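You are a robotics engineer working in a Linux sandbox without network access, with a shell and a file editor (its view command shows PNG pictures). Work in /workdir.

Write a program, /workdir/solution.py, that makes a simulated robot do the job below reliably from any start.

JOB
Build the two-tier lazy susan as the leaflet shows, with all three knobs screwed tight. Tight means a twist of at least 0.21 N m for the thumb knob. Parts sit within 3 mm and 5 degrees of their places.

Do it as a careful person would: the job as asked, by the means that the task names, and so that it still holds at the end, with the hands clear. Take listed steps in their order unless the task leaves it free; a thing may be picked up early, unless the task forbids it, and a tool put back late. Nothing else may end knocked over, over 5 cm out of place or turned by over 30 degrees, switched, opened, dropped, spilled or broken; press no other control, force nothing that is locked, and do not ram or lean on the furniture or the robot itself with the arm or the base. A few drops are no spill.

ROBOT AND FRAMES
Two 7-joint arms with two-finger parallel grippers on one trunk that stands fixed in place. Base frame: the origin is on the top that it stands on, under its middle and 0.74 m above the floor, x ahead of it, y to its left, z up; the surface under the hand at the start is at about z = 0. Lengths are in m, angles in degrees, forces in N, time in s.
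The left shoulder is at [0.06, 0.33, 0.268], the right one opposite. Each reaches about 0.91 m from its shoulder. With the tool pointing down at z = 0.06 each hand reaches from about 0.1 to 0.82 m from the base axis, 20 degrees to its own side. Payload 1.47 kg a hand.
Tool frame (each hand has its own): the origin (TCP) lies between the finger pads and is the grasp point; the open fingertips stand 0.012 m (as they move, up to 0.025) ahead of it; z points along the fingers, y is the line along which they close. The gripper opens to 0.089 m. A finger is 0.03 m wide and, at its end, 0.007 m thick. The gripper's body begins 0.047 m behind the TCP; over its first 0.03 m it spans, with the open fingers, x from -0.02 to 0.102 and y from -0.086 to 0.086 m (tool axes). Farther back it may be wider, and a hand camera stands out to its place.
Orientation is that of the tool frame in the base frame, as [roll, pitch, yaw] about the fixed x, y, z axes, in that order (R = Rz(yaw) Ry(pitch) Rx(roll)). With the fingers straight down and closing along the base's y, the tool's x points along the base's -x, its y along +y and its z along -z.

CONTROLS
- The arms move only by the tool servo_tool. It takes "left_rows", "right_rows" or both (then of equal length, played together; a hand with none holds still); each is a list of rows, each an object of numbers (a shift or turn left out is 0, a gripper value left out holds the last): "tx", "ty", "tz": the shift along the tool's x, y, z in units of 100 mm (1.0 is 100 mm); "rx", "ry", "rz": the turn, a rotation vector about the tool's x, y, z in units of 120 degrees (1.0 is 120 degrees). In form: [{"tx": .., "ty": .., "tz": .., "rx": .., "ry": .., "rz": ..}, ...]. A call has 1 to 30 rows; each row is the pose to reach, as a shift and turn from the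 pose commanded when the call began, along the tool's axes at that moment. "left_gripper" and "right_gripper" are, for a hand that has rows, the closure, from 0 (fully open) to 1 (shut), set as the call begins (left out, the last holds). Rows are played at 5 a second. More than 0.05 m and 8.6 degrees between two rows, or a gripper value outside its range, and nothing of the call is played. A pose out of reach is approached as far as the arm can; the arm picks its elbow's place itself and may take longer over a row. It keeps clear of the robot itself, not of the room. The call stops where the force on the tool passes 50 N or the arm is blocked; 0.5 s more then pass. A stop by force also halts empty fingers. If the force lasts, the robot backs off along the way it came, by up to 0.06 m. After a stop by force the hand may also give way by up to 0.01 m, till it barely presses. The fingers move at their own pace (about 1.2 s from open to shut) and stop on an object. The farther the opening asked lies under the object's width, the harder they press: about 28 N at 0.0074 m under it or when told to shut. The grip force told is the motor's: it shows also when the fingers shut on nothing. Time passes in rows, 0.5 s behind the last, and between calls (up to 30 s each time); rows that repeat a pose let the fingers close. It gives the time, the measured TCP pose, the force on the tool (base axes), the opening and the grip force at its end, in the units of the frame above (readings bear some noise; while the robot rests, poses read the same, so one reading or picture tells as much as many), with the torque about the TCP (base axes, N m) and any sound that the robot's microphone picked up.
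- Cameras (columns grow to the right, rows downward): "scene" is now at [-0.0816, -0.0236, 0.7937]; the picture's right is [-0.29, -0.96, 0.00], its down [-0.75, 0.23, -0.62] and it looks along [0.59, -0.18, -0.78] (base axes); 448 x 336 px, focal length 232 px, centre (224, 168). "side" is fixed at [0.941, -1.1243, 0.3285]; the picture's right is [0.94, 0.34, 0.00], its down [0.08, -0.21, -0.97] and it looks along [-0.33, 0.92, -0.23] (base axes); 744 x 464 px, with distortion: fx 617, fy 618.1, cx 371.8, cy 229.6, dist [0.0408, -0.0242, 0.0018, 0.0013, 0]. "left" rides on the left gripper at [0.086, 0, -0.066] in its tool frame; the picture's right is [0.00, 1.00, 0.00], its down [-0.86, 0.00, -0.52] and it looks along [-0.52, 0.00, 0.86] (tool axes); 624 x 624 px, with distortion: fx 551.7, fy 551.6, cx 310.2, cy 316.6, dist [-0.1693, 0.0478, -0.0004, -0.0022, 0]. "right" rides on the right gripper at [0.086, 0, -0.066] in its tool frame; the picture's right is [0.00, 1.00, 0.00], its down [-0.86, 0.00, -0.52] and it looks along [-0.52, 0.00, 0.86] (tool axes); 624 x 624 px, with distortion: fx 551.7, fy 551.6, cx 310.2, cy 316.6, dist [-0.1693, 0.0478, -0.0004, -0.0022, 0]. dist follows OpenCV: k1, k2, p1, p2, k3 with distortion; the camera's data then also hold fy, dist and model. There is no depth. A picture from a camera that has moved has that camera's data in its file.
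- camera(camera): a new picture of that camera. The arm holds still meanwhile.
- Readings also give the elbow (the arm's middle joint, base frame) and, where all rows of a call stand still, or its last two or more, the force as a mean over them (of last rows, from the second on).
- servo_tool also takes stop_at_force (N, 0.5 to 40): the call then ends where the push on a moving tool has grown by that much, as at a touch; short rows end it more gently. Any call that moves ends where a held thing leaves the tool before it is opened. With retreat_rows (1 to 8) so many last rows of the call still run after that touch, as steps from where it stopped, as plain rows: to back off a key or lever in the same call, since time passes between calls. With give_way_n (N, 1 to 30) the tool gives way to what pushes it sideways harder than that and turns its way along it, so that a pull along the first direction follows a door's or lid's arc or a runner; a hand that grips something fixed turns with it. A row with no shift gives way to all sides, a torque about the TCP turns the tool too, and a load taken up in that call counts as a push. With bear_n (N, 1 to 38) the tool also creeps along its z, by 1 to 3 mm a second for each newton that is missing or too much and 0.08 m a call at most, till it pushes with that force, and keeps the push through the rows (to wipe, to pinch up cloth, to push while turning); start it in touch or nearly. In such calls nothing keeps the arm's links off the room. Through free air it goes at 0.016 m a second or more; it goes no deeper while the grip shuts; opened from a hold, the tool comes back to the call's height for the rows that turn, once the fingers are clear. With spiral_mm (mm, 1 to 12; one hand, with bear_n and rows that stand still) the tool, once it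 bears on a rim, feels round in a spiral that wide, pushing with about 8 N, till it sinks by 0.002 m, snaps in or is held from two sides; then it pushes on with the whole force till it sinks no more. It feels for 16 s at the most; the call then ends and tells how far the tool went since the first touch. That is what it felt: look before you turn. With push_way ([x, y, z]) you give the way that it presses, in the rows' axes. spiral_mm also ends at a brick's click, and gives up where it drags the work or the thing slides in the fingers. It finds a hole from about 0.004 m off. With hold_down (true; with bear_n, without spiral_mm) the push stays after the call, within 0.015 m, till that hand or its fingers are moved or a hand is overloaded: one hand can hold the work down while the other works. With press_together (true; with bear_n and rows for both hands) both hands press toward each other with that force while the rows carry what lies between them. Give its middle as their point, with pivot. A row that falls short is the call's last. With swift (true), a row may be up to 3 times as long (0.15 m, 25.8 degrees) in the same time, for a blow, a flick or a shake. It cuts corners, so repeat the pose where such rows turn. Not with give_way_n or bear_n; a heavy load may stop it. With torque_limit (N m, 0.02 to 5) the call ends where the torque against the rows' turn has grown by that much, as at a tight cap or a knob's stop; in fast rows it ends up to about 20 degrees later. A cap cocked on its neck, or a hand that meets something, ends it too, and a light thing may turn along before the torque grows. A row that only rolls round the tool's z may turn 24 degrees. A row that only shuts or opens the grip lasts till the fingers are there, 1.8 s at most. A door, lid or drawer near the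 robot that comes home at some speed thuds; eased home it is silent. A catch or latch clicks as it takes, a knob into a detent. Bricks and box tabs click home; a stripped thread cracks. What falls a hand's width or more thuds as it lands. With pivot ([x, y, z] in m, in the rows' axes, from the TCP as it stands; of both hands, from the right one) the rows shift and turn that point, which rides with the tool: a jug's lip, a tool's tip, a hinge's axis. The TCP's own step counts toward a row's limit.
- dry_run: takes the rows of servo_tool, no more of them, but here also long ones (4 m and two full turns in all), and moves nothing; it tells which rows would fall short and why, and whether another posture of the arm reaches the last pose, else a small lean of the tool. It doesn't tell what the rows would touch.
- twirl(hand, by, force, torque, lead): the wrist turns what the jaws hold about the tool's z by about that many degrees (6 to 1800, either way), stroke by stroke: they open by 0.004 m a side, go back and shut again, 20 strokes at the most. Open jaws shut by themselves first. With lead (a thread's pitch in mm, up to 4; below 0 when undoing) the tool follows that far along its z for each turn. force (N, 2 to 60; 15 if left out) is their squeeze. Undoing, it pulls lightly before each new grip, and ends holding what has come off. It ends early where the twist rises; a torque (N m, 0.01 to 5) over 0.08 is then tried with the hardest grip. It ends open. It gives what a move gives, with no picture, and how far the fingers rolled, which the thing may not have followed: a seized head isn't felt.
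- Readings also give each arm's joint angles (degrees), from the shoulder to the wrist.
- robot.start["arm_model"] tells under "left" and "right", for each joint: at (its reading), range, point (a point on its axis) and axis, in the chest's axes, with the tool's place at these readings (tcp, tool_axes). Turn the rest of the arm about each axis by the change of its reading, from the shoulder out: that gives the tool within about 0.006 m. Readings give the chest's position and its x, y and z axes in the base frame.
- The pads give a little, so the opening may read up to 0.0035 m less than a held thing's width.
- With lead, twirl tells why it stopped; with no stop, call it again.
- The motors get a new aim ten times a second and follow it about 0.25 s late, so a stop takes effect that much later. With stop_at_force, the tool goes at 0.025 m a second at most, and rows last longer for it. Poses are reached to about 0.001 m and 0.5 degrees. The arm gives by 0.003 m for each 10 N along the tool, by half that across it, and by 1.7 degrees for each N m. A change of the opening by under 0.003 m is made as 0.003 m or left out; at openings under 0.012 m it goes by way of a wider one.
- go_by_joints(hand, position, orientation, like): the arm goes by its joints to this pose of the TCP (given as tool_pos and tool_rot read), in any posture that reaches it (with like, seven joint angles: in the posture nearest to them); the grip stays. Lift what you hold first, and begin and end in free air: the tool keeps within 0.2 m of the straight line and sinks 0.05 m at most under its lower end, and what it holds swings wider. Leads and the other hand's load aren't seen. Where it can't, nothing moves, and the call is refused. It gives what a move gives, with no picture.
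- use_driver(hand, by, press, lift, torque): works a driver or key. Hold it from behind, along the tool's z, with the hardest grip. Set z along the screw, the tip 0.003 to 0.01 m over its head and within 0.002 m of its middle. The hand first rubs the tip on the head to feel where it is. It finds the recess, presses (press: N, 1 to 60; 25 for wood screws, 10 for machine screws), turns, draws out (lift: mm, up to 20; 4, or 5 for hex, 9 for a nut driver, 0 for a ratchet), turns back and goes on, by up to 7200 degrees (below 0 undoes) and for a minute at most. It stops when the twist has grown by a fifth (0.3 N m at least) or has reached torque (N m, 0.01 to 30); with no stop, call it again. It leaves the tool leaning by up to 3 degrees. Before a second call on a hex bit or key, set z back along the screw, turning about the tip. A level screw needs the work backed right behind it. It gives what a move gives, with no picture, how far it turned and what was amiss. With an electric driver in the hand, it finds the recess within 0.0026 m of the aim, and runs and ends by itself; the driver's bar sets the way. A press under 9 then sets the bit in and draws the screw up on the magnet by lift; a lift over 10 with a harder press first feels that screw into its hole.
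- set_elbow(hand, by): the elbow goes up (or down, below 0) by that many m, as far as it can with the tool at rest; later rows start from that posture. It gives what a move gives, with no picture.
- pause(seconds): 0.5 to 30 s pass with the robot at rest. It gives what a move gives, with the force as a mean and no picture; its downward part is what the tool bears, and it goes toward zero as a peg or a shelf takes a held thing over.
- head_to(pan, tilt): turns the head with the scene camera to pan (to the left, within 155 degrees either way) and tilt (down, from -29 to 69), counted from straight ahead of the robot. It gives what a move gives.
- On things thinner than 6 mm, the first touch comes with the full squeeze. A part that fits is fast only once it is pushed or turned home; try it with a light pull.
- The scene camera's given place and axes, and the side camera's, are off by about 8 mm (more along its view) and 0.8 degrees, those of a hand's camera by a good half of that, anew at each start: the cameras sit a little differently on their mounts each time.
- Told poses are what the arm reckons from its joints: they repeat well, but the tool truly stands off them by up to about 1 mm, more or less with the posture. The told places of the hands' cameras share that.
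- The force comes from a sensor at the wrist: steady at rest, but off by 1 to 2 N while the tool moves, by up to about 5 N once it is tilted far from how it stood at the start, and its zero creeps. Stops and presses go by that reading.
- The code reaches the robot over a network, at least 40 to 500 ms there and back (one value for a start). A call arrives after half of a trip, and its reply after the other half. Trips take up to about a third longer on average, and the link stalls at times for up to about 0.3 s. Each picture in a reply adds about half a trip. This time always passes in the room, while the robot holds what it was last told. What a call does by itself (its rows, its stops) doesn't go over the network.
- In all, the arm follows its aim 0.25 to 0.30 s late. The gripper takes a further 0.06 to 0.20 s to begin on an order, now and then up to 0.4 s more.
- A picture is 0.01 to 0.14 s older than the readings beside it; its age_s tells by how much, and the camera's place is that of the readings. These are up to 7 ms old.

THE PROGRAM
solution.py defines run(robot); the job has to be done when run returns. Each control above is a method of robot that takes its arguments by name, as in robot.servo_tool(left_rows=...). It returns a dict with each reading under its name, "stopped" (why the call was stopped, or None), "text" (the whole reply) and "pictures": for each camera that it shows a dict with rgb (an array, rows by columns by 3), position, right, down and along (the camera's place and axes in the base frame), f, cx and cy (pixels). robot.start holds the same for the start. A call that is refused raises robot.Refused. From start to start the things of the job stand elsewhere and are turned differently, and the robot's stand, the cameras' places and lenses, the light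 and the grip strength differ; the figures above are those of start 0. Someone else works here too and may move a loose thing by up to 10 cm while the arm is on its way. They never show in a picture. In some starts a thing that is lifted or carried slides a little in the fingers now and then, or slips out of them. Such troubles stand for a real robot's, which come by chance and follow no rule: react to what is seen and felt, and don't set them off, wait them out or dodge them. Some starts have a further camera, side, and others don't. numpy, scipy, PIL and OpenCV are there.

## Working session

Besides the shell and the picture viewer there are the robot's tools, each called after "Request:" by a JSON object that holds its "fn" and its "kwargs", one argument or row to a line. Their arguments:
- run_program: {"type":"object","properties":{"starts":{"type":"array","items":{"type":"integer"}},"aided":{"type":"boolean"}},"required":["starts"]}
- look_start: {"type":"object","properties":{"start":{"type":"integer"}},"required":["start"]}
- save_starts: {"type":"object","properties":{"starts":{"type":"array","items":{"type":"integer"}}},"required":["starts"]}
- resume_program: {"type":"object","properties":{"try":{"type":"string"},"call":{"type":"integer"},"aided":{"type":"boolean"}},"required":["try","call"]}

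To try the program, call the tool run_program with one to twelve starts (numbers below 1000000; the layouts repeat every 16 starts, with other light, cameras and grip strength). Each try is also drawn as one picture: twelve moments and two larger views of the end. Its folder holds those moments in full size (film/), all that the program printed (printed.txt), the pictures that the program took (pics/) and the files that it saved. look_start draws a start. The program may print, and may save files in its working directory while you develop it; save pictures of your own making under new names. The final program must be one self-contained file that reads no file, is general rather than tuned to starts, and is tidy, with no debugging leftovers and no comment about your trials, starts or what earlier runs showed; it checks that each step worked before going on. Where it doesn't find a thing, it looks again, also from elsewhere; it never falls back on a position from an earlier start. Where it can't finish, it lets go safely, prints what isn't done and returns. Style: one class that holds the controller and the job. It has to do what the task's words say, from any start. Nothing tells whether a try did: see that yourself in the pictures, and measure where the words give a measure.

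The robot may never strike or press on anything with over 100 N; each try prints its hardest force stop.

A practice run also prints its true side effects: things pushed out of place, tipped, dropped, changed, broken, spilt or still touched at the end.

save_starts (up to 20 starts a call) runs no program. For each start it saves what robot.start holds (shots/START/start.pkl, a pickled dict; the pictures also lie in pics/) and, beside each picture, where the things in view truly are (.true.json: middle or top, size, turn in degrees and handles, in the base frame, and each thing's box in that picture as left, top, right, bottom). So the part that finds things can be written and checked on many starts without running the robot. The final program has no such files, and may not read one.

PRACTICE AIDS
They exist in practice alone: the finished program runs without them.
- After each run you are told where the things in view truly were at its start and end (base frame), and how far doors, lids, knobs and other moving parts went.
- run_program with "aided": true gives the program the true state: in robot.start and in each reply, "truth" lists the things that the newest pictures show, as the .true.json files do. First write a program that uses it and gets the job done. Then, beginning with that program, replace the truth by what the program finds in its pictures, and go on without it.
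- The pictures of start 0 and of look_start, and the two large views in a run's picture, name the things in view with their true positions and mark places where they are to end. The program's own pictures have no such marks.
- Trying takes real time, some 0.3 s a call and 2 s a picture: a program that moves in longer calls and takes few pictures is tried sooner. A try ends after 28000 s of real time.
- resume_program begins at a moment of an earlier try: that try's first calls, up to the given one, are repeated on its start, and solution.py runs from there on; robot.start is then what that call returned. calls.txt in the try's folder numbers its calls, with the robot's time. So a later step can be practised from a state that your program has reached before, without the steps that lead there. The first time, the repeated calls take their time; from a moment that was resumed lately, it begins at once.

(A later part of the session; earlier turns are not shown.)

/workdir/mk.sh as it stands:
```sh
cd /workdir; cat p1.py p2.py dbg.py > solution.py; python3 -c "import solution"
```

```bash
cd /workdir && cat p2.py | sed -n 520,860p
```

```text
        self.clutter = np.vstack([self.clutter, *holders])

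    def mask_leaflet(self, views):
        for view in views:
            points = leaflet_points(self.leaflet)[::7]
            ahead = apply(inv(view.pose), points)
            points = points[norm(ahead[:, :2], axis=1) < 1.1 * ahead[:, 2]]
            if len(points):
                paint(view.hidden, view, points)

    @staticmethod
    def find_discs(views, kinds, region):
        found = {}
        for kind in kinds:
            pose = find_disc([without(view, found.items()) for view in views], MODELS[kind], region)
            if pose is not None:
                found[kind] = pose
        return found

    def lacking(self, kind):
        return len(SEATS[kind]) - len(self.built[kind])

    def take_stock(self, views):
        """Finds what is built so far and all the parts that are still loose."""
        self.mask_leaflet(views)
        self.overview = views
        for view in views:
            edge_maps(view)
        kinds = [kind for kind in ("lower tier", "upper tier", "ring") if self.lacking(kind)]
        carousel = [("lower tier", self.axis @ seat) for seat in self.built["lower tier"]]
        discs = self.find_discs([without(view, carousel) for view in views], kinds + ["base"] * (not carousel), WORK_AREA)
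        if "base" in discs:
            self.axis, self.built["base"] = levelled(discs["base"]), SEATS["base"]
        elif self.axis is None:
            raise RuntimeError("the base wasn't seen")
        for kind in DISCS[1:]:
            self.loose[kind] = [discs[kind]] if kind in discs else []
        if carousel:
            self.find_carousel(views)
        self.loose["knob"] = self.off_seats("knob", find_knobs(views, WORK_AREA))
        self.loose["post"] = self.find_loose_posts(views) if self.lacking("post") else []

    def find_loose_posts(self, views):
        """As many posts as are lacking, clear ones before faint ones; the folds of the cloth don't count."""
        standing, posts = list(standing_posts(views, WORK_AREA)), []
        clutter = height_map(self.clutter, 0.004)
        for candidates, least in ((standing, 0.44), (fallen_posts(views, WORK_AREA), 0.53),
                                  (standing, 0.36), (fallen_posts(views, WORK_AREA), 0.46)):
            if len(posts) < self.lacking("post"):
                posts += [pose for pose in self.off_seats("post", find_posts(views, candidates, least))
                          if all(apart(pose, other) > 0.01 for other in posts)
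                          and headroom(clutter, pose, CLOUDS["post"]) > -0.04]
        return posts[:self.lacking("post")]

    def find_carousel(self, views):
        """Follows a shift of the assembly, unless it is hidden under an upper tier that lies askew on the posts."""
        deck = self.top_deck()
        region = (*self.axis[:2, 3], 0.1, 0.1)
        if deck == "lower tier" and not self.loose["upper tier"]:
            perched = find_disc(views, MODELS["upper tier"], region, 0.136)
            if perched is not None:
                self.loose["upper tier"] = [perched]
                return
        pose = find_disc(views, round_solids(MODELS[deck]), region, SEATS[deck][0][2, 3])
        if pose is not None:
            self.axis = shift(*(pose - self.axis)[:2, 3]) @ self.axis

    def top_deck(self):
        return "upper tier" if self.built["upper tier"] else "lower tier"

    def survey(self):
        views = []
        for hand in sorted(SIDES, key=lambda hand: hand != self.hand):
            self.use(hand)
            views += self.scan()
        self.take_stock(views)

    def rise(self, kind, pose):
        """How far a part stands above the height of its seat."""
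        return (pose - self.axis @ SEATS[kind][0])[2, 3]

    def off_seats(self, kind, poses):
        """Those of the poses that are nowhere near a seat, however the carousel is turned."""
        return [pose for pose in poses if abs(apart(pose, self.axis) - SEATS[kind][0][0, 3]) > 0.01
                or abs(self.rise(kind, pose)) > 0.025 or tilt_of(pose) > 20]

    def is_seated(self, kind, pose):
        return tilt_of(pose) < 3 and self.rise(kind, pose) < 0.0035 + THREAD_TRAVEL * (kind == "knob")

    def inspect(self, kind):
        """Measures the assembly from close by and notes which parts of this kind are in place."""
        support = SUPPORT[kind]
        self.grip(FULL_GAP)
        spot = self.axis @ shift(z=SEATS[support][0][2, 3] + 0.04 * (support == "lower tier"))
        swing = 45 + 10 * (self.surveys % 3)
        views = [self.look_at(spot, 0.25, heading, 15) for heading in (swing, -swing)]
        self.loose[kind] = self.off_seats(kind, self.loose[kind])
        if kind.endswith("tier"):
            self.inspect_tier(views, kind)
        else:
            self.inspect_seats(views, kind)
        self.inspector = self.hand

    def inspect_tier(self, views, kind):
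        pose = refit(views, kind, self.axis @ SEATS[kind][0], 0.009, self.standing_on(kind))
        self.built[kind] = []
        if pose is None:
            self.measure_deck(views, SUPPORT[kind])
        elif self.is_seated(kind, pose):
            self.built[kind] = SEATS[kind]
            self.follow_deck(pose)
        else:
            self.loose[kind] = [pose]

    def inspect_seats(self, views, kind):
        deck = SUPPORT[kind]
        vacant = [inv(self.axis @ SEATS[deck][0]) @ seat for seat in self.free_seats(kind)]
        self.measure_deck(views, deck, placed(MODELS[kind], vacant))
        self.built[kind] = []
        least, doubt = (0.38, 0.005) if kind == "knob" else (0.48, 0.0024)
        for seat in SEATS[kind]:
            pose = refit(views, kind, self.axis @ seat, 0.009, least=least)
            if pose is not None and self.is_seated(kind, pose) and apart(pose, self.axis @ seat) < doubt:
                self.built[kind].append(seat @ shift(z=self.rise(kind, pose) * (kind == "knob")))
            elif pose is not None:
                self.loose[kind].insert(0, pose)
        self.measure_deck(views, deck)

    def measure_deck(self, views, deck, guests=()):
        seat = self.axis @ SEATS[deck][0]
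        pose = refit(views, deck, seat, 0.009, self.standing_on(deck), guests)
        if pose is None or tilt_of(pose) > 3:
            raise RuntimeError(f"the {deck} isn't where it was")
        self.follow_deck(pose)
        self.axis[2, 3] = np.clip(self.axis[2, 3] + pose[2, 3] - seat[2, 3], -0.002, 0.002)

    def follow_deck(self, pose):
        self.axis = shift(*pose[:2, 3], self.axis[2, 3]) @ turn("z", yaw_of(pose))

    def standing_on(self, deck):
        """The solids of fitted posts and knobs that show above a part, in that part's frame."""
        shapes = [shape for kind in ("post", "knob")
                  for shape in placed(MODELS[kind], [inv(SEATS[deck][0]) @ seat for seat in self.built[kind]])]
        return [shape for shape in shapes if shape.z1 > 0.008]

    # ------------------------------------------------------------ planning

    def free_seats(self, kind, turned=0):
        return [self.axis @ turn("z", turned) @ seat @ shift(z=RELEASE_HEIGHT.get(kind, 0))
                for seat in SEATS[kind] if all(apart(seat, taken) > 0.02 for taken in self.built[kind])]

    def maps(self, but=None, assembly=True):
        return [height_map(self.obstacles(but, assembly), margin) for margin in (0.004, 0.014)]

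    def strain(self, hand, tool, gap, maps, floor=0.0):
        """How awkward a tool pose is; infinite where the hand can't get there."""
        if -tool[2, 2] < np.cos(58 * DEG) or abs(tool[2, 1]) > 0.45:
            return np.inf
        lean = np.arccos(min(-tool[2, 2], 1))
        spare = min(spare_reach(hand, shift(z=z) @ tool) for z in (0, 0.05)) - 0.03 * lean ** 2
        if spare < 0.001 or recline(hand, shift(z=0.06) @ tool) > 36:
            return np.inf
        ahead = bearing(hand, tool) * DEG
        roll = abs(coordinates(hand, tool)[5] - ahead)
        tight, roomy = (headroom(heights, tool, hand_points(gap), floor) for heights in maps)
        room = self.room(hand, tool) - 0.02 * lean ** 2
        if tight < -0.001 or room < 0 or roll + lean / 2 > 150 * DEG:
            return np.inf
        outward = max(tool[:2, 2] @ (np.cos(ahead), np.sin(ahead)) - 0.2, 0)
        posture = 0.3 * roll ** 2 + 4 * lean + 4 * outward + 8 * abs(tool[2, 1])
        sunk = max(BOARD_HEIGHT + 0.002 - apply(tool, hand_points(gap))[:, 2].min(), 0)
        cramped = (120 * max(0.025 - room, 0)) ** 2 + 2 * (roomy < -0.001) + 250 * sunk
        return posture + 60 * max(0.02 - spare, 0) + cramped

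    def easiest(self, hand, kind, way, poses, maps):
        """The least strain of a grip on a part at any of these poses, and the equivalent pose that gives it."""
        spins = twist(grid(0, 0, 0, 0, 0, np.arange(0, 360, SYMMETRY[kind]) * DEG))
        floors = [apply(pose, CLOUDS[kind])[:, 2].min() for pose in poses]
        options = [(self.strain(hand, spun @ way.tool, way.width + 0.016, maps, floor), spun)
                   for pose, floor in zip(poses, floors) for spun in pose @ spins]
        return min(options, key=lambda option: option[0], default=(np.inf, None))

    def takes(self, kind, pose, maps):
        """The ways in which a hand can take a part: (hand, grip, strain, equivalent pose)."""
        options = [(hand, way, *self.easiest(hand, kind, way, [pose], maps)) for hand, way in product(SIDES, GRASPS[kind])]
        return [option for option in options if option[2] < np.inf]

    def plan(self, kind, pose, takes, targets, maps):
        """The easiest way for one hand to bring a part to one of the targets, or None."""
        plans = []
        for hand, way, cost, source in takes:
            more, target = self.easiest(hand, kind, way, targets, maps)
            if more < np.inf:
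                spin = inv(pose) @ source
                cost += more + way.cost + 0.5 * (hand != self.hand)
                plans.append(Plan(cost, hand, kind, pose, spin @ way.tool, way.width, target @ inv(spin)))
        return min(plans, key=lambda plan: plan.cost, default=None)

    def bare_places(self, kind, attitudes, toward, but=None):
        """Poses in which a part could be put down, nearest first; farther off, fewer spots are kept."""
        spots = [shift(x, y) for x, y in grid(np.arange(0.36, 0.72, 0.03), span(0.66, 0.03))
                 if (self.table.find_simplex(grid((x - 0.01, x + 0.04), y)) >= 0).all()]
        spots = sorted((spot for spot in spots if apart(spot, self.axis) > 0.18), key=lambda spot: apart(spot, toward))

        def fitting(spot, heights):
            poses = [resting(kind, spot @ attitude @ inv(middle_of(kind))) for attitude in attitudes]
            return [pose for pose in poses if headroom(heights, pose, CLOUDS[kind]) > 0
                    and looks_bare(self.overview, apply(pose, CLOUDS[kind]))]

        for margin in (0.03, 0.014):
            heights = height_map(self.obstacles(but), margin)
            places = list(filter(None, (fitting(spot, heights) for spot in spots)))
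            if len(places) > 5:
                break
        kept = (np.linspace(0, 1, 21) ** 2 * len(places)).astype(int)
        return [pose for number, poses in enumerate(places) if number in kept for pose in poses]

    def plan_aside(self, kind, pose, toward):
        """A plan to stand a part on a bare spot, or else to lay it down, at best so that it can be stood up next."""
        maps = self.maps(but=pose)
        on_side = [turn("yz", (90, angle)) for angle in range(0, 360, 30) if kind not in DISCS]
        stands, lies = (self.bare_places(kind, attitudes, toward, pose) for attitudes in ([np.eye(4)], on_side))
        if kind in self.homes and headroom(maps[0], self.homes[kind], CLOUDS[kind]) > 0:
            stands.append(self.homes[kind])
        takes, rated = self.takes(kind, pose, maps), []
        for plan in filter(None, (self.plan(kind, pose, takes, [place], maps) for place in stands + lies)):
            cost = plan.cost + 25 * apart(plan.target, toward)
            if tilt_of(plan.target) > 20:
                if any(other < cost + 5 for other, _ in rated):
                    continue
                roomy, near = [maps[1]] * 2, sorted(stands, key=lambda place: apart(place, plan.target))[:5]
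                sequel = self.plan(kind, plan.target, self.takes(kind, plan.target, roomy), near, roomy)
                cost += 5 + sequel.cost if sequel else 16 + 60 * abs(plan.target[1, 3])
            rated.append((cost, plan))
        return min(rated, key=lambda pair: pair[0], default=(0, None))[1]

    # ------------------------------------------------------------ handling parts

    def pick(self, plan):
        """Looks at the part from two sides, grips it and lifts it clear."""
        kind, pose, opening = plan.kind, plan.pose, plan.width + 0.016
        self.use(plan.hand)
        if self.room(self.hand, pose @ plan.grasp) < 0.05:
            self.face(pose)
        top = apply(pose, CLOUDS[kind])[:, 2].max()
        lift = shift(z=top + 0.015 - apply(pose @ plan.grasp, hand_points(opening))[:, 2].min())
        roomy = headroom(self.maps()[1], lift @ pose @ plan.grasp, hand_points(0.06)) > 0.005
        self.grip(0.06 if roomy else opening)
        heading = coordinates(self.hand, pose @ plan.grasp)[5] / DEG - bearing(self.hand, pose)
        distance = 0.26 if kind.endswith("tier") else 0.2
        views = [self.look_at(pose @ middle_of(kind), distance, heading - np.copysign(60, heading), 5)]
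        for _ in range(4):
            pose = refit(views, kind, pose)
            if pose is None or refit(views[-1:], kind, pose, play=MM) is None:
                raise RuntimeError(f"the {kind} isn't where it was")
            if len(views) > 1 and apart(pose @ plan.grasp, self.tool) < 0.003:
                break
            self.travel(lift @ pose @ plan.grasp)
            views.append(self.look())
        self.move(lift @ pose @ plan.grasp)
        if apart(pose @ plan.grasp, self.tool) > 0.004:
            raise RuntimeError(f"the {kind} is out of reach")
        self.grip(opening)
        force = self.steady_force()
        if self.descend(lift[2, 3], 3 * MM, 5) and self.tool[2, 3] > (pose @ plan.grasp)[2, 3] + 0.0035:
            raise RuntimeError(f"the fingers met something above the {kind}")
        self.grip(0)
        if abs(self.gap - plan.width) > min(0.004, plan.width / 2):
            raise RuntimeError(f"the fingers didn't close on the {kind}")
        hold = inv(self.look().tool) @ pose
        hold = shift(y=-(hold @ plan.grasp)[1, 3]) @ hold
        if plan.width < 0.005:
            hold = shift(z=0.02) @ turn("x", np.copysign(RIM_SAG, hold[1, 3])) @ shift(z=-0.02) @ hold
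        self.load = SimpleNamespace(kind=kind, gripped=hold, hold=hold, width=self.gap, origin=pose, views=[])
        self.loose[kind] = [other for other in self.loose[kind] if other is not plan.pose]
        if kind == "knob" and self.rides(kind, pose) and self.is_fast(force):
            self.release()
            raise RuntimeError("the knob is fast on its stud")
        if self.built["lower tier"]:
            self.draw_out(apply(pose, CLOUDS[kind]) - self.axis[:3, 3])
        self.move(shift(z=0.028) @ self.tool)

    def draw_out(self, points):
        """Slides the gripped part, given by its points from the carousel's axis, out from under the lower tier."""
        radii = np.where(points[:, 2] < 0.02, norm(points[:, :2], axis=1), np.inf)
        if radii.min() < 0.1:
            self.move(shift(*points[radii.argmin(), :2] * (0.106 / radii.min() - 1), 0.001) @ self.tool)

    def holding(self):
        return self.load is not None and self.gap > self.load.width / 2

    def check_load(self):
        """Makes sure that the part is still held and sees how it sits in the fingers."""
        load = self.load
        if not self.holding():
            raise RuntimeError(f"the {load.kind} slipped out of the fingers")
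        load.views = [*load.views[-1:], self.look()]
        load.hold = held_pose(load.views, load.kind, load.gripped)
        return load.views[-1]

    def steady_force(self):
        self.note(self.robot.pause(seconds=1))
        return np.array(self.reading[self.hand + "_wrist_force"])

    def is_fast(self, unloaded):
        """Tries the load with a light pull, and takes the pull back if its stud holds it."""
        start = self.tool
        self.move(shift(z=0.006) @ start)
        fast = norm(self.steady_force() - unloaded) > 0.7
        if fast:
            self.move(start)
        return fast

    def lower_load(self, target, height):
        """Lowers the load from height onto target; returns whether it went home without catching."""
        kind = self.load.kind
        self.move(shift(z=height) @ target @ inv(self.load.hold))
        force, torque = self.steady_force(), self.torque()
        self.descend(height + 0.004)
        levered = kind == "upper tier" and norm(self.torque() - torque) > 0.22
        home = (self.tool @ self.load.hold - target)[2, 3] < CAUGHT[kind] and not levered
        return home or kind == "knob" and self.is_fast(force)

    def release(self):
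        """Opens the fingers and lifts them off the part."""
        kind, pose = self.load.kind, self.tool @ self.load.hold
        self.loose[kind].insert(0, pose)
        self.grip(self.load.width + 0.011)
        self.load = None
        lowest = apply(self.tool, hand_points(round(self.gap, 3)))[:, 2].min()
        self.move(shift(z=apply(pose, CLOUDS[kind])[:, 2].max() + 0.015 - lowest) @ self.tool)

    def seat_load(self, target):
        """Brings the load over its seat, lines it up by sight and lowers it home."""
        kind = self.load.kind
        self.travel(shift(z=ENTRY[kind] + (0.018 if kind in DISCS else 0.034)) @ target @ inv(self.load.hold))
        for dx, dy, spin in (np.multiply(nudge, sign) for nudge in NUDGES for sign in (1, -1)):
            for _ in range(3):
                target = self.sight_seat(self.check_load()) @ target
                goal = shift(z=ENTRY[kind] + 0.006) @ target @ inv(self.load.hold)
                if norm(goal[:3, 3] - self.tool[:3, 3]) < 0.002 and angle_between(goal, self.tool) < 1.5:
```

```bash
cd /workdir && cat p2.py | sed -n 860,1131p; cat dbg.py; sh mk.sh
```

```text
                if norm(goal[:3, 3] - self.tool[:3, 3]) < 0.002 and angle_between(goal, self.tool) < 1.5:
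                    break
                self.move(goal)
            aside = shift(*self.tool[:2, :2] @ (dx * MM, dy * MM)) @ self.axis @ turn("z", spin) @ inv(self.axis)
            if self.lower_load(aside @ target, ENTRY[kind] + 0.005):
                return self.release()
            self.move(goal)
        raise RuntimeError(f"the {kind} didn't go into its place")

    def sight_seat(self, view):
        """Measures the support past the load; returns how far it stands from where it was taken to be."""
        kind = self.load.kind
        if kind.endswith("tier"):
            return np.eye(4)
        support = SUPPORT[kind]
        before = self.axis @ SEATS[support][0]
        pose, quality = fit([without(view, [(kind, view.tool @ self.load.hold)])], MODELS[support] + self.standing_on(support),
                            before, (1, 1, 0, 0, 0, 2 * (kind != "ring")), reach=6)
        if quality < 0.3:
            raise RuntimeError(f"the {support} isn't where it was")
        self.axis = pose @ inv(SEATS[support][0])
        return pose @ inv(before)

    def set_aside(self, kind, pose, toward):
        """Moves a part to a bare spot; returns False if there is no way to."""
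        plan = self.plan_aside(kind, pose, toward)
        if plan:
            self.pick(plan)
            self.put_down(plan.target)
        return plan is not None

    def regrip(self, kind, pose):
        """Sets an awkward part aside. If fitted posts are in the way, takes one out or turns the carousel."""
        if self.set_aside(kind, pose, shift(0.5, pose[1, 3]) if tilt_of(pose) > 20 else shift(0.45)):
            return
        if kind == "post" and self.built[kind] and self.rides(kind, pose):
            fitted = self.axis @ self.built[kind].pop()
            self.loose[kind].append(fitted)
            self.set_aside(kind, fitted, shift(0.6, np.copysign(0.4, fitted[1, 3])))
        elif self.built["lower tier"] and apart(pose @ middle_of(kind), self.axis) < 0.19:
            self.turn_carousel(70)
        else:
            raise RuntimeError(f"no hand can take hold of the {kind}")

    def rides(self, kind, pose):
        """Whether a loose part lies on the carousel."""
        return apart(pose @ middle_of(kind), self.axis) < 0.093

    def put_down(self, target):
        self.travel(shift(z=0.028) @ target @ inv(self.load.hold))
        self.descend(0.042, 1.5 * MM)
        self.release()

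    def turn_carousel(self, angle):
        """Pinches the top tier's rim and leads it round by angle."""
        rim = SEATS[self.top_deck()][0][2, 3] + MODELS[self.top_deck()][0].z1
        steps = np.linspace(0, angle, 2 + int(abs(angle) / 15))
        maps = self.maps(assembly=False)
        options = []
        for hand, side, spin in product(SIDES, (1, -1), range(0, 360, 15)):
            pinch = grasp((0, 93.5 * side, rim / MM - 8), 3, spin=spin).tool
            if min(apart(pinch, station) for station in STATIONS) > 0.055:
                way = [self.axis @ turn("z", step) @ pinch for step in steps]
                options.append((max(self.strain(hand, tool, 0.02, maps) for tool in way), hand, way))
        cost, hand, way = min(options, key=lambda option: option[0])
        if cost == np.inf:
            raise RuntimeError("no hand can turn the carousel")
        self.use(hand)
        self.grip(0.018)
        self.travel(shift(z=0.025) @ way[0])
        if self.descend(0.025, 2 * MM):
            raise RuntimeError("the fingers met something above the rim")
        self.grip(0)
        self.glide([coordinates(hand, tool) for tool in way], 0.005)
        self.grip(0.016)
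        moved = self.axis @ turn("z", angle) @ inv(self.axis)
        for kind, poses in self.loose.items():
            poses[:] = [moved @ pose if self.rides(kind, pose) else pose for pose in poses]
        self.axis, self.inspector = moved @ self.axis, None
        self.move(shift(z=0.03) @ self.tool)

    def arrange(self, kind):
        """A plan for the next part of a kind, one on the carousel first; turns or regrips where needed."""
        for _ in range(8):
            poses, parts = self.loose[kind][:self.lacking(kind)], []
            for pose in [pose for pose in poses if self.rides(kind, pose)] or poses:
                maps = self.maps(but=pose)
                parts.append((pose, [take for take in self.takes(kind, pose, maps) if take[1].seats], maps))
            if not parts:
                raise RuntimeError(f"no loose {kind} was seen")
            for angle in sorted(range(-180, 180, 20), key=abs) if self.built["lower tier"] else [0]:
                plans = [self.plan(kind, pose, takes, self.free_seats(kind, angle), maps) for pose, takes, maps in parts]
                if any(plans):
                    break
            if not any(plans):
                self.regrip(kind, parts[self.surveys % len(parts)][0])
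            elif angle:
                self.turn_carousel(np.clip(angle + np.copysign(20, angle), -120, 120))
            else:
                return min(filter(None, plans), key=lambda plan: plan.cost)
        raise RuntimeError(f"the {kind} can't be brought to its place")

    def add(self, kind):
        """Puts all parts of a kind in their places and checks each by sight."""
        self.clear_space(kind)
        if self.inspector is None and (self.built["ring"] or self.surveys):
            self.use("left" if self.axis[1, 3] > -0.1 * SIDES[self.hand] else "right")
            self.inspect(kind)
        for _ in range(12):
            if not self.lacking(kind):
                return
            plan = self.arrange(kind)
            known = len(self.loose[kind] + self.built[kind])
            self.use(plan.hand)
            if self.inspector == plan.hand:
                self.pick(plan)
                self.seat_load(plan.target)
            self.inspect(kind)
            if len(self.loose[kind] + self.built[kind]) < known:
                raise RuntimeError(f"a {kind} has left its place")
        raise RuntimeError(f"the {kind} doesn't stay in its place")

    def clear_space(self, due):
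        """Moves away a disc that covers its own support, and knobs that the tiers would put out of the hand's reach."""
        for kind, room in KEEP_CLEAR.get(due, {}).items():
            for pose in self.off_seats(kind, self.loose[kind][:3]):
                if apart(pose, self.axis) < room:
                    self.set_aside(kind, pose, pose)

    # ------------------------------------------------------------ screwing

    def roll(self, angle, sink=0.0, stride=23, **options):
        """Rolls the tool clockwise about its own axis; returns whether it went the whole way."""
        shares = np.linspace(0, 1, 2 + int(abs(angle) / stride))[1:]
        return self.follow([self.tool @ shift(z=sink * s) @ turn("z", angle * s) for s in shares], **options)

    def torque(self):
        return np.array(self.reading[self.hand + "_wrist_torque"])

    def knob_grip(self, knob):
        """The tool pose that takes a knob across the carousel's radius, with the wrist wound back."""
        x, y, _ = knob[:3, 3] - self.axis[:3, 3]
        wound = bearing(self.hand, knob) + 70
        heading = wound + wrap(np.degrees(np.arctan2(y, x)) - wound, 180)
        return shift(x, y, 0.17) @ shift(*self.axis[:3, 3]) @ pointing_down(heading)

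    def reach_knob(self, station):
        """Sets the open fingers of the hand that reaches it best round a knob."""
        def spare(hand, angle):
            return spare_reach(hand, self.axis @ turn("z", angle) @ STATIONS[station] @ shift(z=0.21) @ pointing_down(0))

        hand = max(SIDES, key=lambda hand: min(spare(hand, 0), 0.03) + 0.001 * (hand == self.hand))
        if spare(hand, 0) < 0.005:
            self.turn_carousel(max((-90, -60, 60, 90), key=lambda angle: spare(hand, angle)))
        self.use(hand)
        self.inspect("knob")
        if self.lacking("knob"):
            raise RuntimeError("a knob isn't on its stud")
        self.grip(0.04)
        knob = self.axis @ self.built["knob"][station]
        self.travel(shift(z=0.036) @ self.knob_grip(knob))
        seen, _ = fit([self.look()], MODELS["knob"], knob, (0.3, 0.3, 0, 0, 0, 0), reach=6)
        self.move(shift(z=0.025) @ seen @ inv(knob) @ self.knob_grip(knob))
        if self.descend(0.025, 2.5 * MM, 5):
            raise RuntimeError("the fingers met something above the knob")

    def grip_knob(self):
        self.grip(0)
        if abs(self.gap - 0.028) > 0.004:
            raise RuntimeError("the fingers didn't close on the knob")

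    def wind_back(self, start, rest):
        """Lets go of the knob without any twist left in the frame, and rolls back to start."""
        for _ in range(10):
            if self.torque()[2] - rest < 0.045:
                break
            self.roll(-np.clip(12 * (self.torque()[2] - rest), 1, 2.5))
        self.grip(0.037)
        angle = (coordinates(self.hand, self.tool)[5] - coordinates(self.hand, start)[5]) / DEG
        self.roll(angle, self.tool[2, 3] - start[2, 3])

    def tighten(self, rest):
        """Turns the gripped knob in small steps; returns whether it is tight. Weak fingers slip short of the aim."""
        twists, levels = [0.0], [0.0] * 5
        for _ in range(26):
            self.roll(5)
            twists.append(self.torque()[2] - rest)
            levels.append(max(levels[-1], np.mean(twists[-2:])))
            slipping = levels[-1] - levels[-6] < 0.005
            if levels[-1] > (TIGHT if slipping else TIGHT_AIM):
                return True
        return False

    def screw(self, station):
        """Runs a knob down its stud stroke by stroke, and tightens it once it is snug."""
        self.add("knob")
        self.reach_knob(station)
        start, idle = self.tool, []
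        stroke = coordinates(self.hand, start)[5] / DEG - bearing(self.hand, start) + 150
        snug = False
        for _ in range(int(4500 / stroke)):
            idle.append(self.torque()[2])
            self.grip_knob()
            tight = snug and self.tighten(np.mean(idle))
            snug = not snug and not self.roll(stroke, stroke / 360 * MM, 18, torque_limit=0.08)
            self.wind_back(start, np.mean(idle))
            if tight:
                return self.move(shift(z=0.04) @ self.tool)
        raise RuntimeError("the knob didn't come tight")

    def check_knobs(self):
        """Looks whether all knobs have run down onto the tier, and screws any that hasn't."""
        self.inspect("knob")
        self.add("knob")
        for station in range(3):
            if self.rise("knob", self.axis @ self.built["knob"][station]) > THREAD_TRAVEL / 2:
                self.screw(station)

    # ------------------------------------------------------------ the job

    def refuge(self):
        """Where to put the load down when a step has failed."""
        load, maps = self.load, self.maps()
        attitude = shift(*-load.origin[:3, 3]) @ load.origin
        for pose in self.bare_places(load.kind, [attitude] * (load.kind not in DISCS), shift(0.5, load.origin[1, 3])):
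            if self.strain(self.hand, pose @ inv(load.hold), 0.04, maps) < np.inf:
                return pose
        return load.origin

    def let_go(self):
        """Puts down what is still held, opens the fingers and lifts the hand clear."""
        with suppress(RuntimeError):
            if self.holding():
                self.put_down(self.refuge())
        if self.holding():
            self.descend(0.18, 2 * MM)
        self.load = None
        self.grip(min(self.gap + 0.014, FULL_GAP))
        with suppress(RuntimeError):
            self.move(shift(z=np.clip(0.22 - self.tool[2, 3], 0.01, 0.1)) @ self.tool)

    def attempt(self, step, *arguments):
        """Tries a step several times, looking over the table anew after each failure."""
        for tried in range(8):
            try:
                if tried and self.table is not None:
                    self.survey()
                step(*arguments)
                return True
            except (RuntimeError, self.robot.Refused) as trouble:
                print(f"Setback: {trouble}")
                self.surveys += 1
                self.inspector = None
                self.let_go()
        return False

    def build(self):
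        steps = [("find the parts", self.get_ready)]
        steps += [(f"fit each {kind}", self.add, kind) for kind in GRASPS]
        steps += [(f"tighten knob {station + 1}", self.screw, station) for station in range(3)]
        steps += [("check the knobs", self.check_knobs)]
        for self.hand in SIDES:
            self.raise_elbow()
        while steps and self.attempt(*steps[0][1:]):
            steps.pop(0)
        with suppress(RuntimeError):
            self.park()
        print("Not done: " + "; ".join(step[0] for step in steps) if steps else "The lazy susan is built.")


def run(robot):
    LazySusanBuilder(robot).build()


# ================================================================ development logging
import builtins, pickle, time, traceback, functools
_LOG = SimpleNamespace(calls=0, t=0.0, depth=0, pics=[], truth=[], me=None)
def _w(*a):
    with open('log.txt', 'a') as f: f.write('%4d %6.1f ' % (_LOG.calls, _LOG.t) + ' ' * _LOG.depth + ' '.join(map(str, a)) + '\n')
def print(*a):
    builtins.print(_LOG.calls, *a); _w('PRINT', *a)
def _S(x):
    if isinstance(x, np.ndarray) and x.shape == (4, 4): return '(%.1f %.1f %.1f y%.1f t%.1f)' % (*(x[:3, 3] * 1e3), yaw_of(x), tilt_of(x))
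    if isinstance(x, Plan): return 'Plan[%.1f %s %s at %s tool %s -> %s tool %s]' % (x.cost, x.hand, x.kind, _S(x.pose), _S(x.pose @ x.grasp), _S(x.target), _S(x.target @ x.grasp))
    if isinstance(x, Solid): return ''
    if isinstance(x, SimpleNamespace): return 'v%s' % getattr(x, 'n', '?')
    if isinstance(x, (list, tuple)): return '[' + ' '.join(map(_S, x)) + ']'
    if isinstance(x, dict): return '{' + ' '.join('%s:%s' % (k, _S(v)) for k, v in x.items()) + '}'
    if isinstance(x, (float, np.floating)): return '%.4g' % x
    return str(x)
_NAMES = {'base': 'lazy susan base', 'ring': 'ball ring', 'post': 'square post', 'knob': 'thumb knob'}
def _T(kind, pose=None):
    o = [t for t in _LOG.truth or [] if t['name'] == _NAMES.get(kind, kind)]
    c = lambda t: np.array(t.get('centre', t.get('top')))
    if pose is not None and o: o = [min(o, key=lambda t: norm(c(t) - pose[:3, 3]))]
    return ' '.join('T<%.1f %.1f %.1f y%s t%s>' % (*(c(t)[:2] * 1e3), t['foot_top_z'][0] * 1e3, t.get('yaw'), t.get('tilt')) for t in o)
class _Robot:
    def __init__(s, r): s._r = r; s.start = r.start; s.Refused = r.Refused
    def __getattr__(s, name):
        def call(**kw):
            _LOG.calls += 1
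            r = getattr(s._r, name)(**kw)
            _LOG.t = r.get('time', _LOG.t)
            if name == 'camera': _LOG.truth = r.get('truth')
            else:
                h = _LOG.me.hand
                extra = {k: v for k, v in r.items() if not k.startswith(('left_', 'right_', 'chest', 'head')) and 'allow a turn' not in k and k not in ('stopped', 'text', 'time', 'truth', 'pictures', 'arm_model')}
                with open('moves.txt', 'a') as f:
                    f.write('%4d %6.1f %s %s n%d %s pos %s rot %s F %s M %s gap %s gf %s j %s %s %s\n' % (_LOG.calls, _LOG.t, name[:5], h[0], len(kw.get(h + '_rows', [])), {k[-8:]: round(v, 2) for k, v in kw.items() if isinstance(v, (int, float))} or '', r[h + '_tool_pos'], r[h + '_tool_rot'], r[h + '_wrist_force'], r[h + '_wrist_torque'], r[h + '_finger_gap'], r[h + '_grasp_force'], [round(j) for j in r[h + '_joint angles']], r['stopped'] or '', extra or ''))
                extra = {k: v for k, v in extra.items() if 'mean' not in k and not k.startswith('stopped') and 'so far' not in k}
                if extra: (print if any('leant' in k for k in extra) else _w)('EXTRA', extra)
            return r
        return call
def _trace(f, method=True, after=None):
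    @functools.wraps(f)
    def g(*a, **kw):
        args = a[1:] if method else a
        if method and f.__name__ in _OPEN: _w(f.__name__ + ':', *map(_S, args))
        _LOG.depth += 1; t = time.process_time()
        try: out = f(*a, **kw)
        finally: _LOG.depth -= 1
        t = time.process_time() - t
        if after or f.__name__ not in _OPEN: _w(f.__name__, *(map(_S, args) if f.__name__ not in _OPEN else ''), '=>', _S(out), after(a, out) if after else '', '%.0fs' % t if t > 2 else '')
        return out
    return g
_OPEN = ('pick', 'seat_load', 'set_aside', 'regrip', 'put_down', 'turn_carousel', 'add', 'screw', 'tighten', 'survey', 'let_go', 'inspect', 'release')
_B = LazySusanBuilder
_AFTER = {'inspect': lambda a, o: 'axis ' + _S(a[0].axis) + ' built ' + _S(a[0].built[a[1]]),
          'take_stock': lambda a, o: 'axis ' + _S(a[0].axis) + ' ' + _S(a[0].loose),
          'calibrate': lambda a, o: _S(a[0].corrections[a[0].hand]), 'screw': lambda a, o: '', 'tighten': lambda a, o: '',
          'find_surroundings': lambda a, o: _S(a[0].leaflet) + _S(a[0].swivels)}
for _n in set(_OPEN) | set(_AFTER) | {'lower_load', 'sight_seat', 'is_fast', 'steady_force'}:
    if hasattr(_B, _n): setattr(_B, _n, _trace(getattr(_B, _n), True, _AFTER.get(_n)))
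refit = _trace(refit, False, lambda a, o: _T(a[1], a[2]))
held_pose = _trace(held_pose, False, lambda a, o: 'world ' + _S(a[0][-1].tool @ o) + _T(a[1], a[0][-1].tool))
_look = _B.look
def _look2(self):
    v = _look(self); v.n = _LOG.calls
    _LOG.pics.append(dict(n=v.n, hand=self.hand, gap=v.gap, corr=self.corrections[self.hand], mount=self.mounts[self.hand], told=v.told, focal=v.focal, centre=v.centre, dist=v.distortion, truth=_LOG.truth,
                          load=self.load and dict(vars(self.load)), axis=self.axis, built=dict(self.built), loose={k: list(p) for k, p in self.loose.items()}, leaflet=self.leaflet, by=[f.name for f in traceback.extract_stack()[-7:-1] if f.name != 'g']))
    pickle.dump(_LOG.pics, open('pics.pkl', 'wb'))
    return v
_B.look = _look2
def run(robot):
    _LOG.me = _B(_Robot(robot))
    try: _LOG.me.build()
    except Exception: print(traceback.format_exc()[-1500:])
    _w('cpu', time.process_time())
```

```bash
cd /workdir && ls runs | tail -8 && cat p1.py p2.py dbg.py | cmp - solution.py && echo same
```

```text
020_start68
020_start70
021_start69
021_start72
021_start73
021_start74
021_start75
021_start76
same
```

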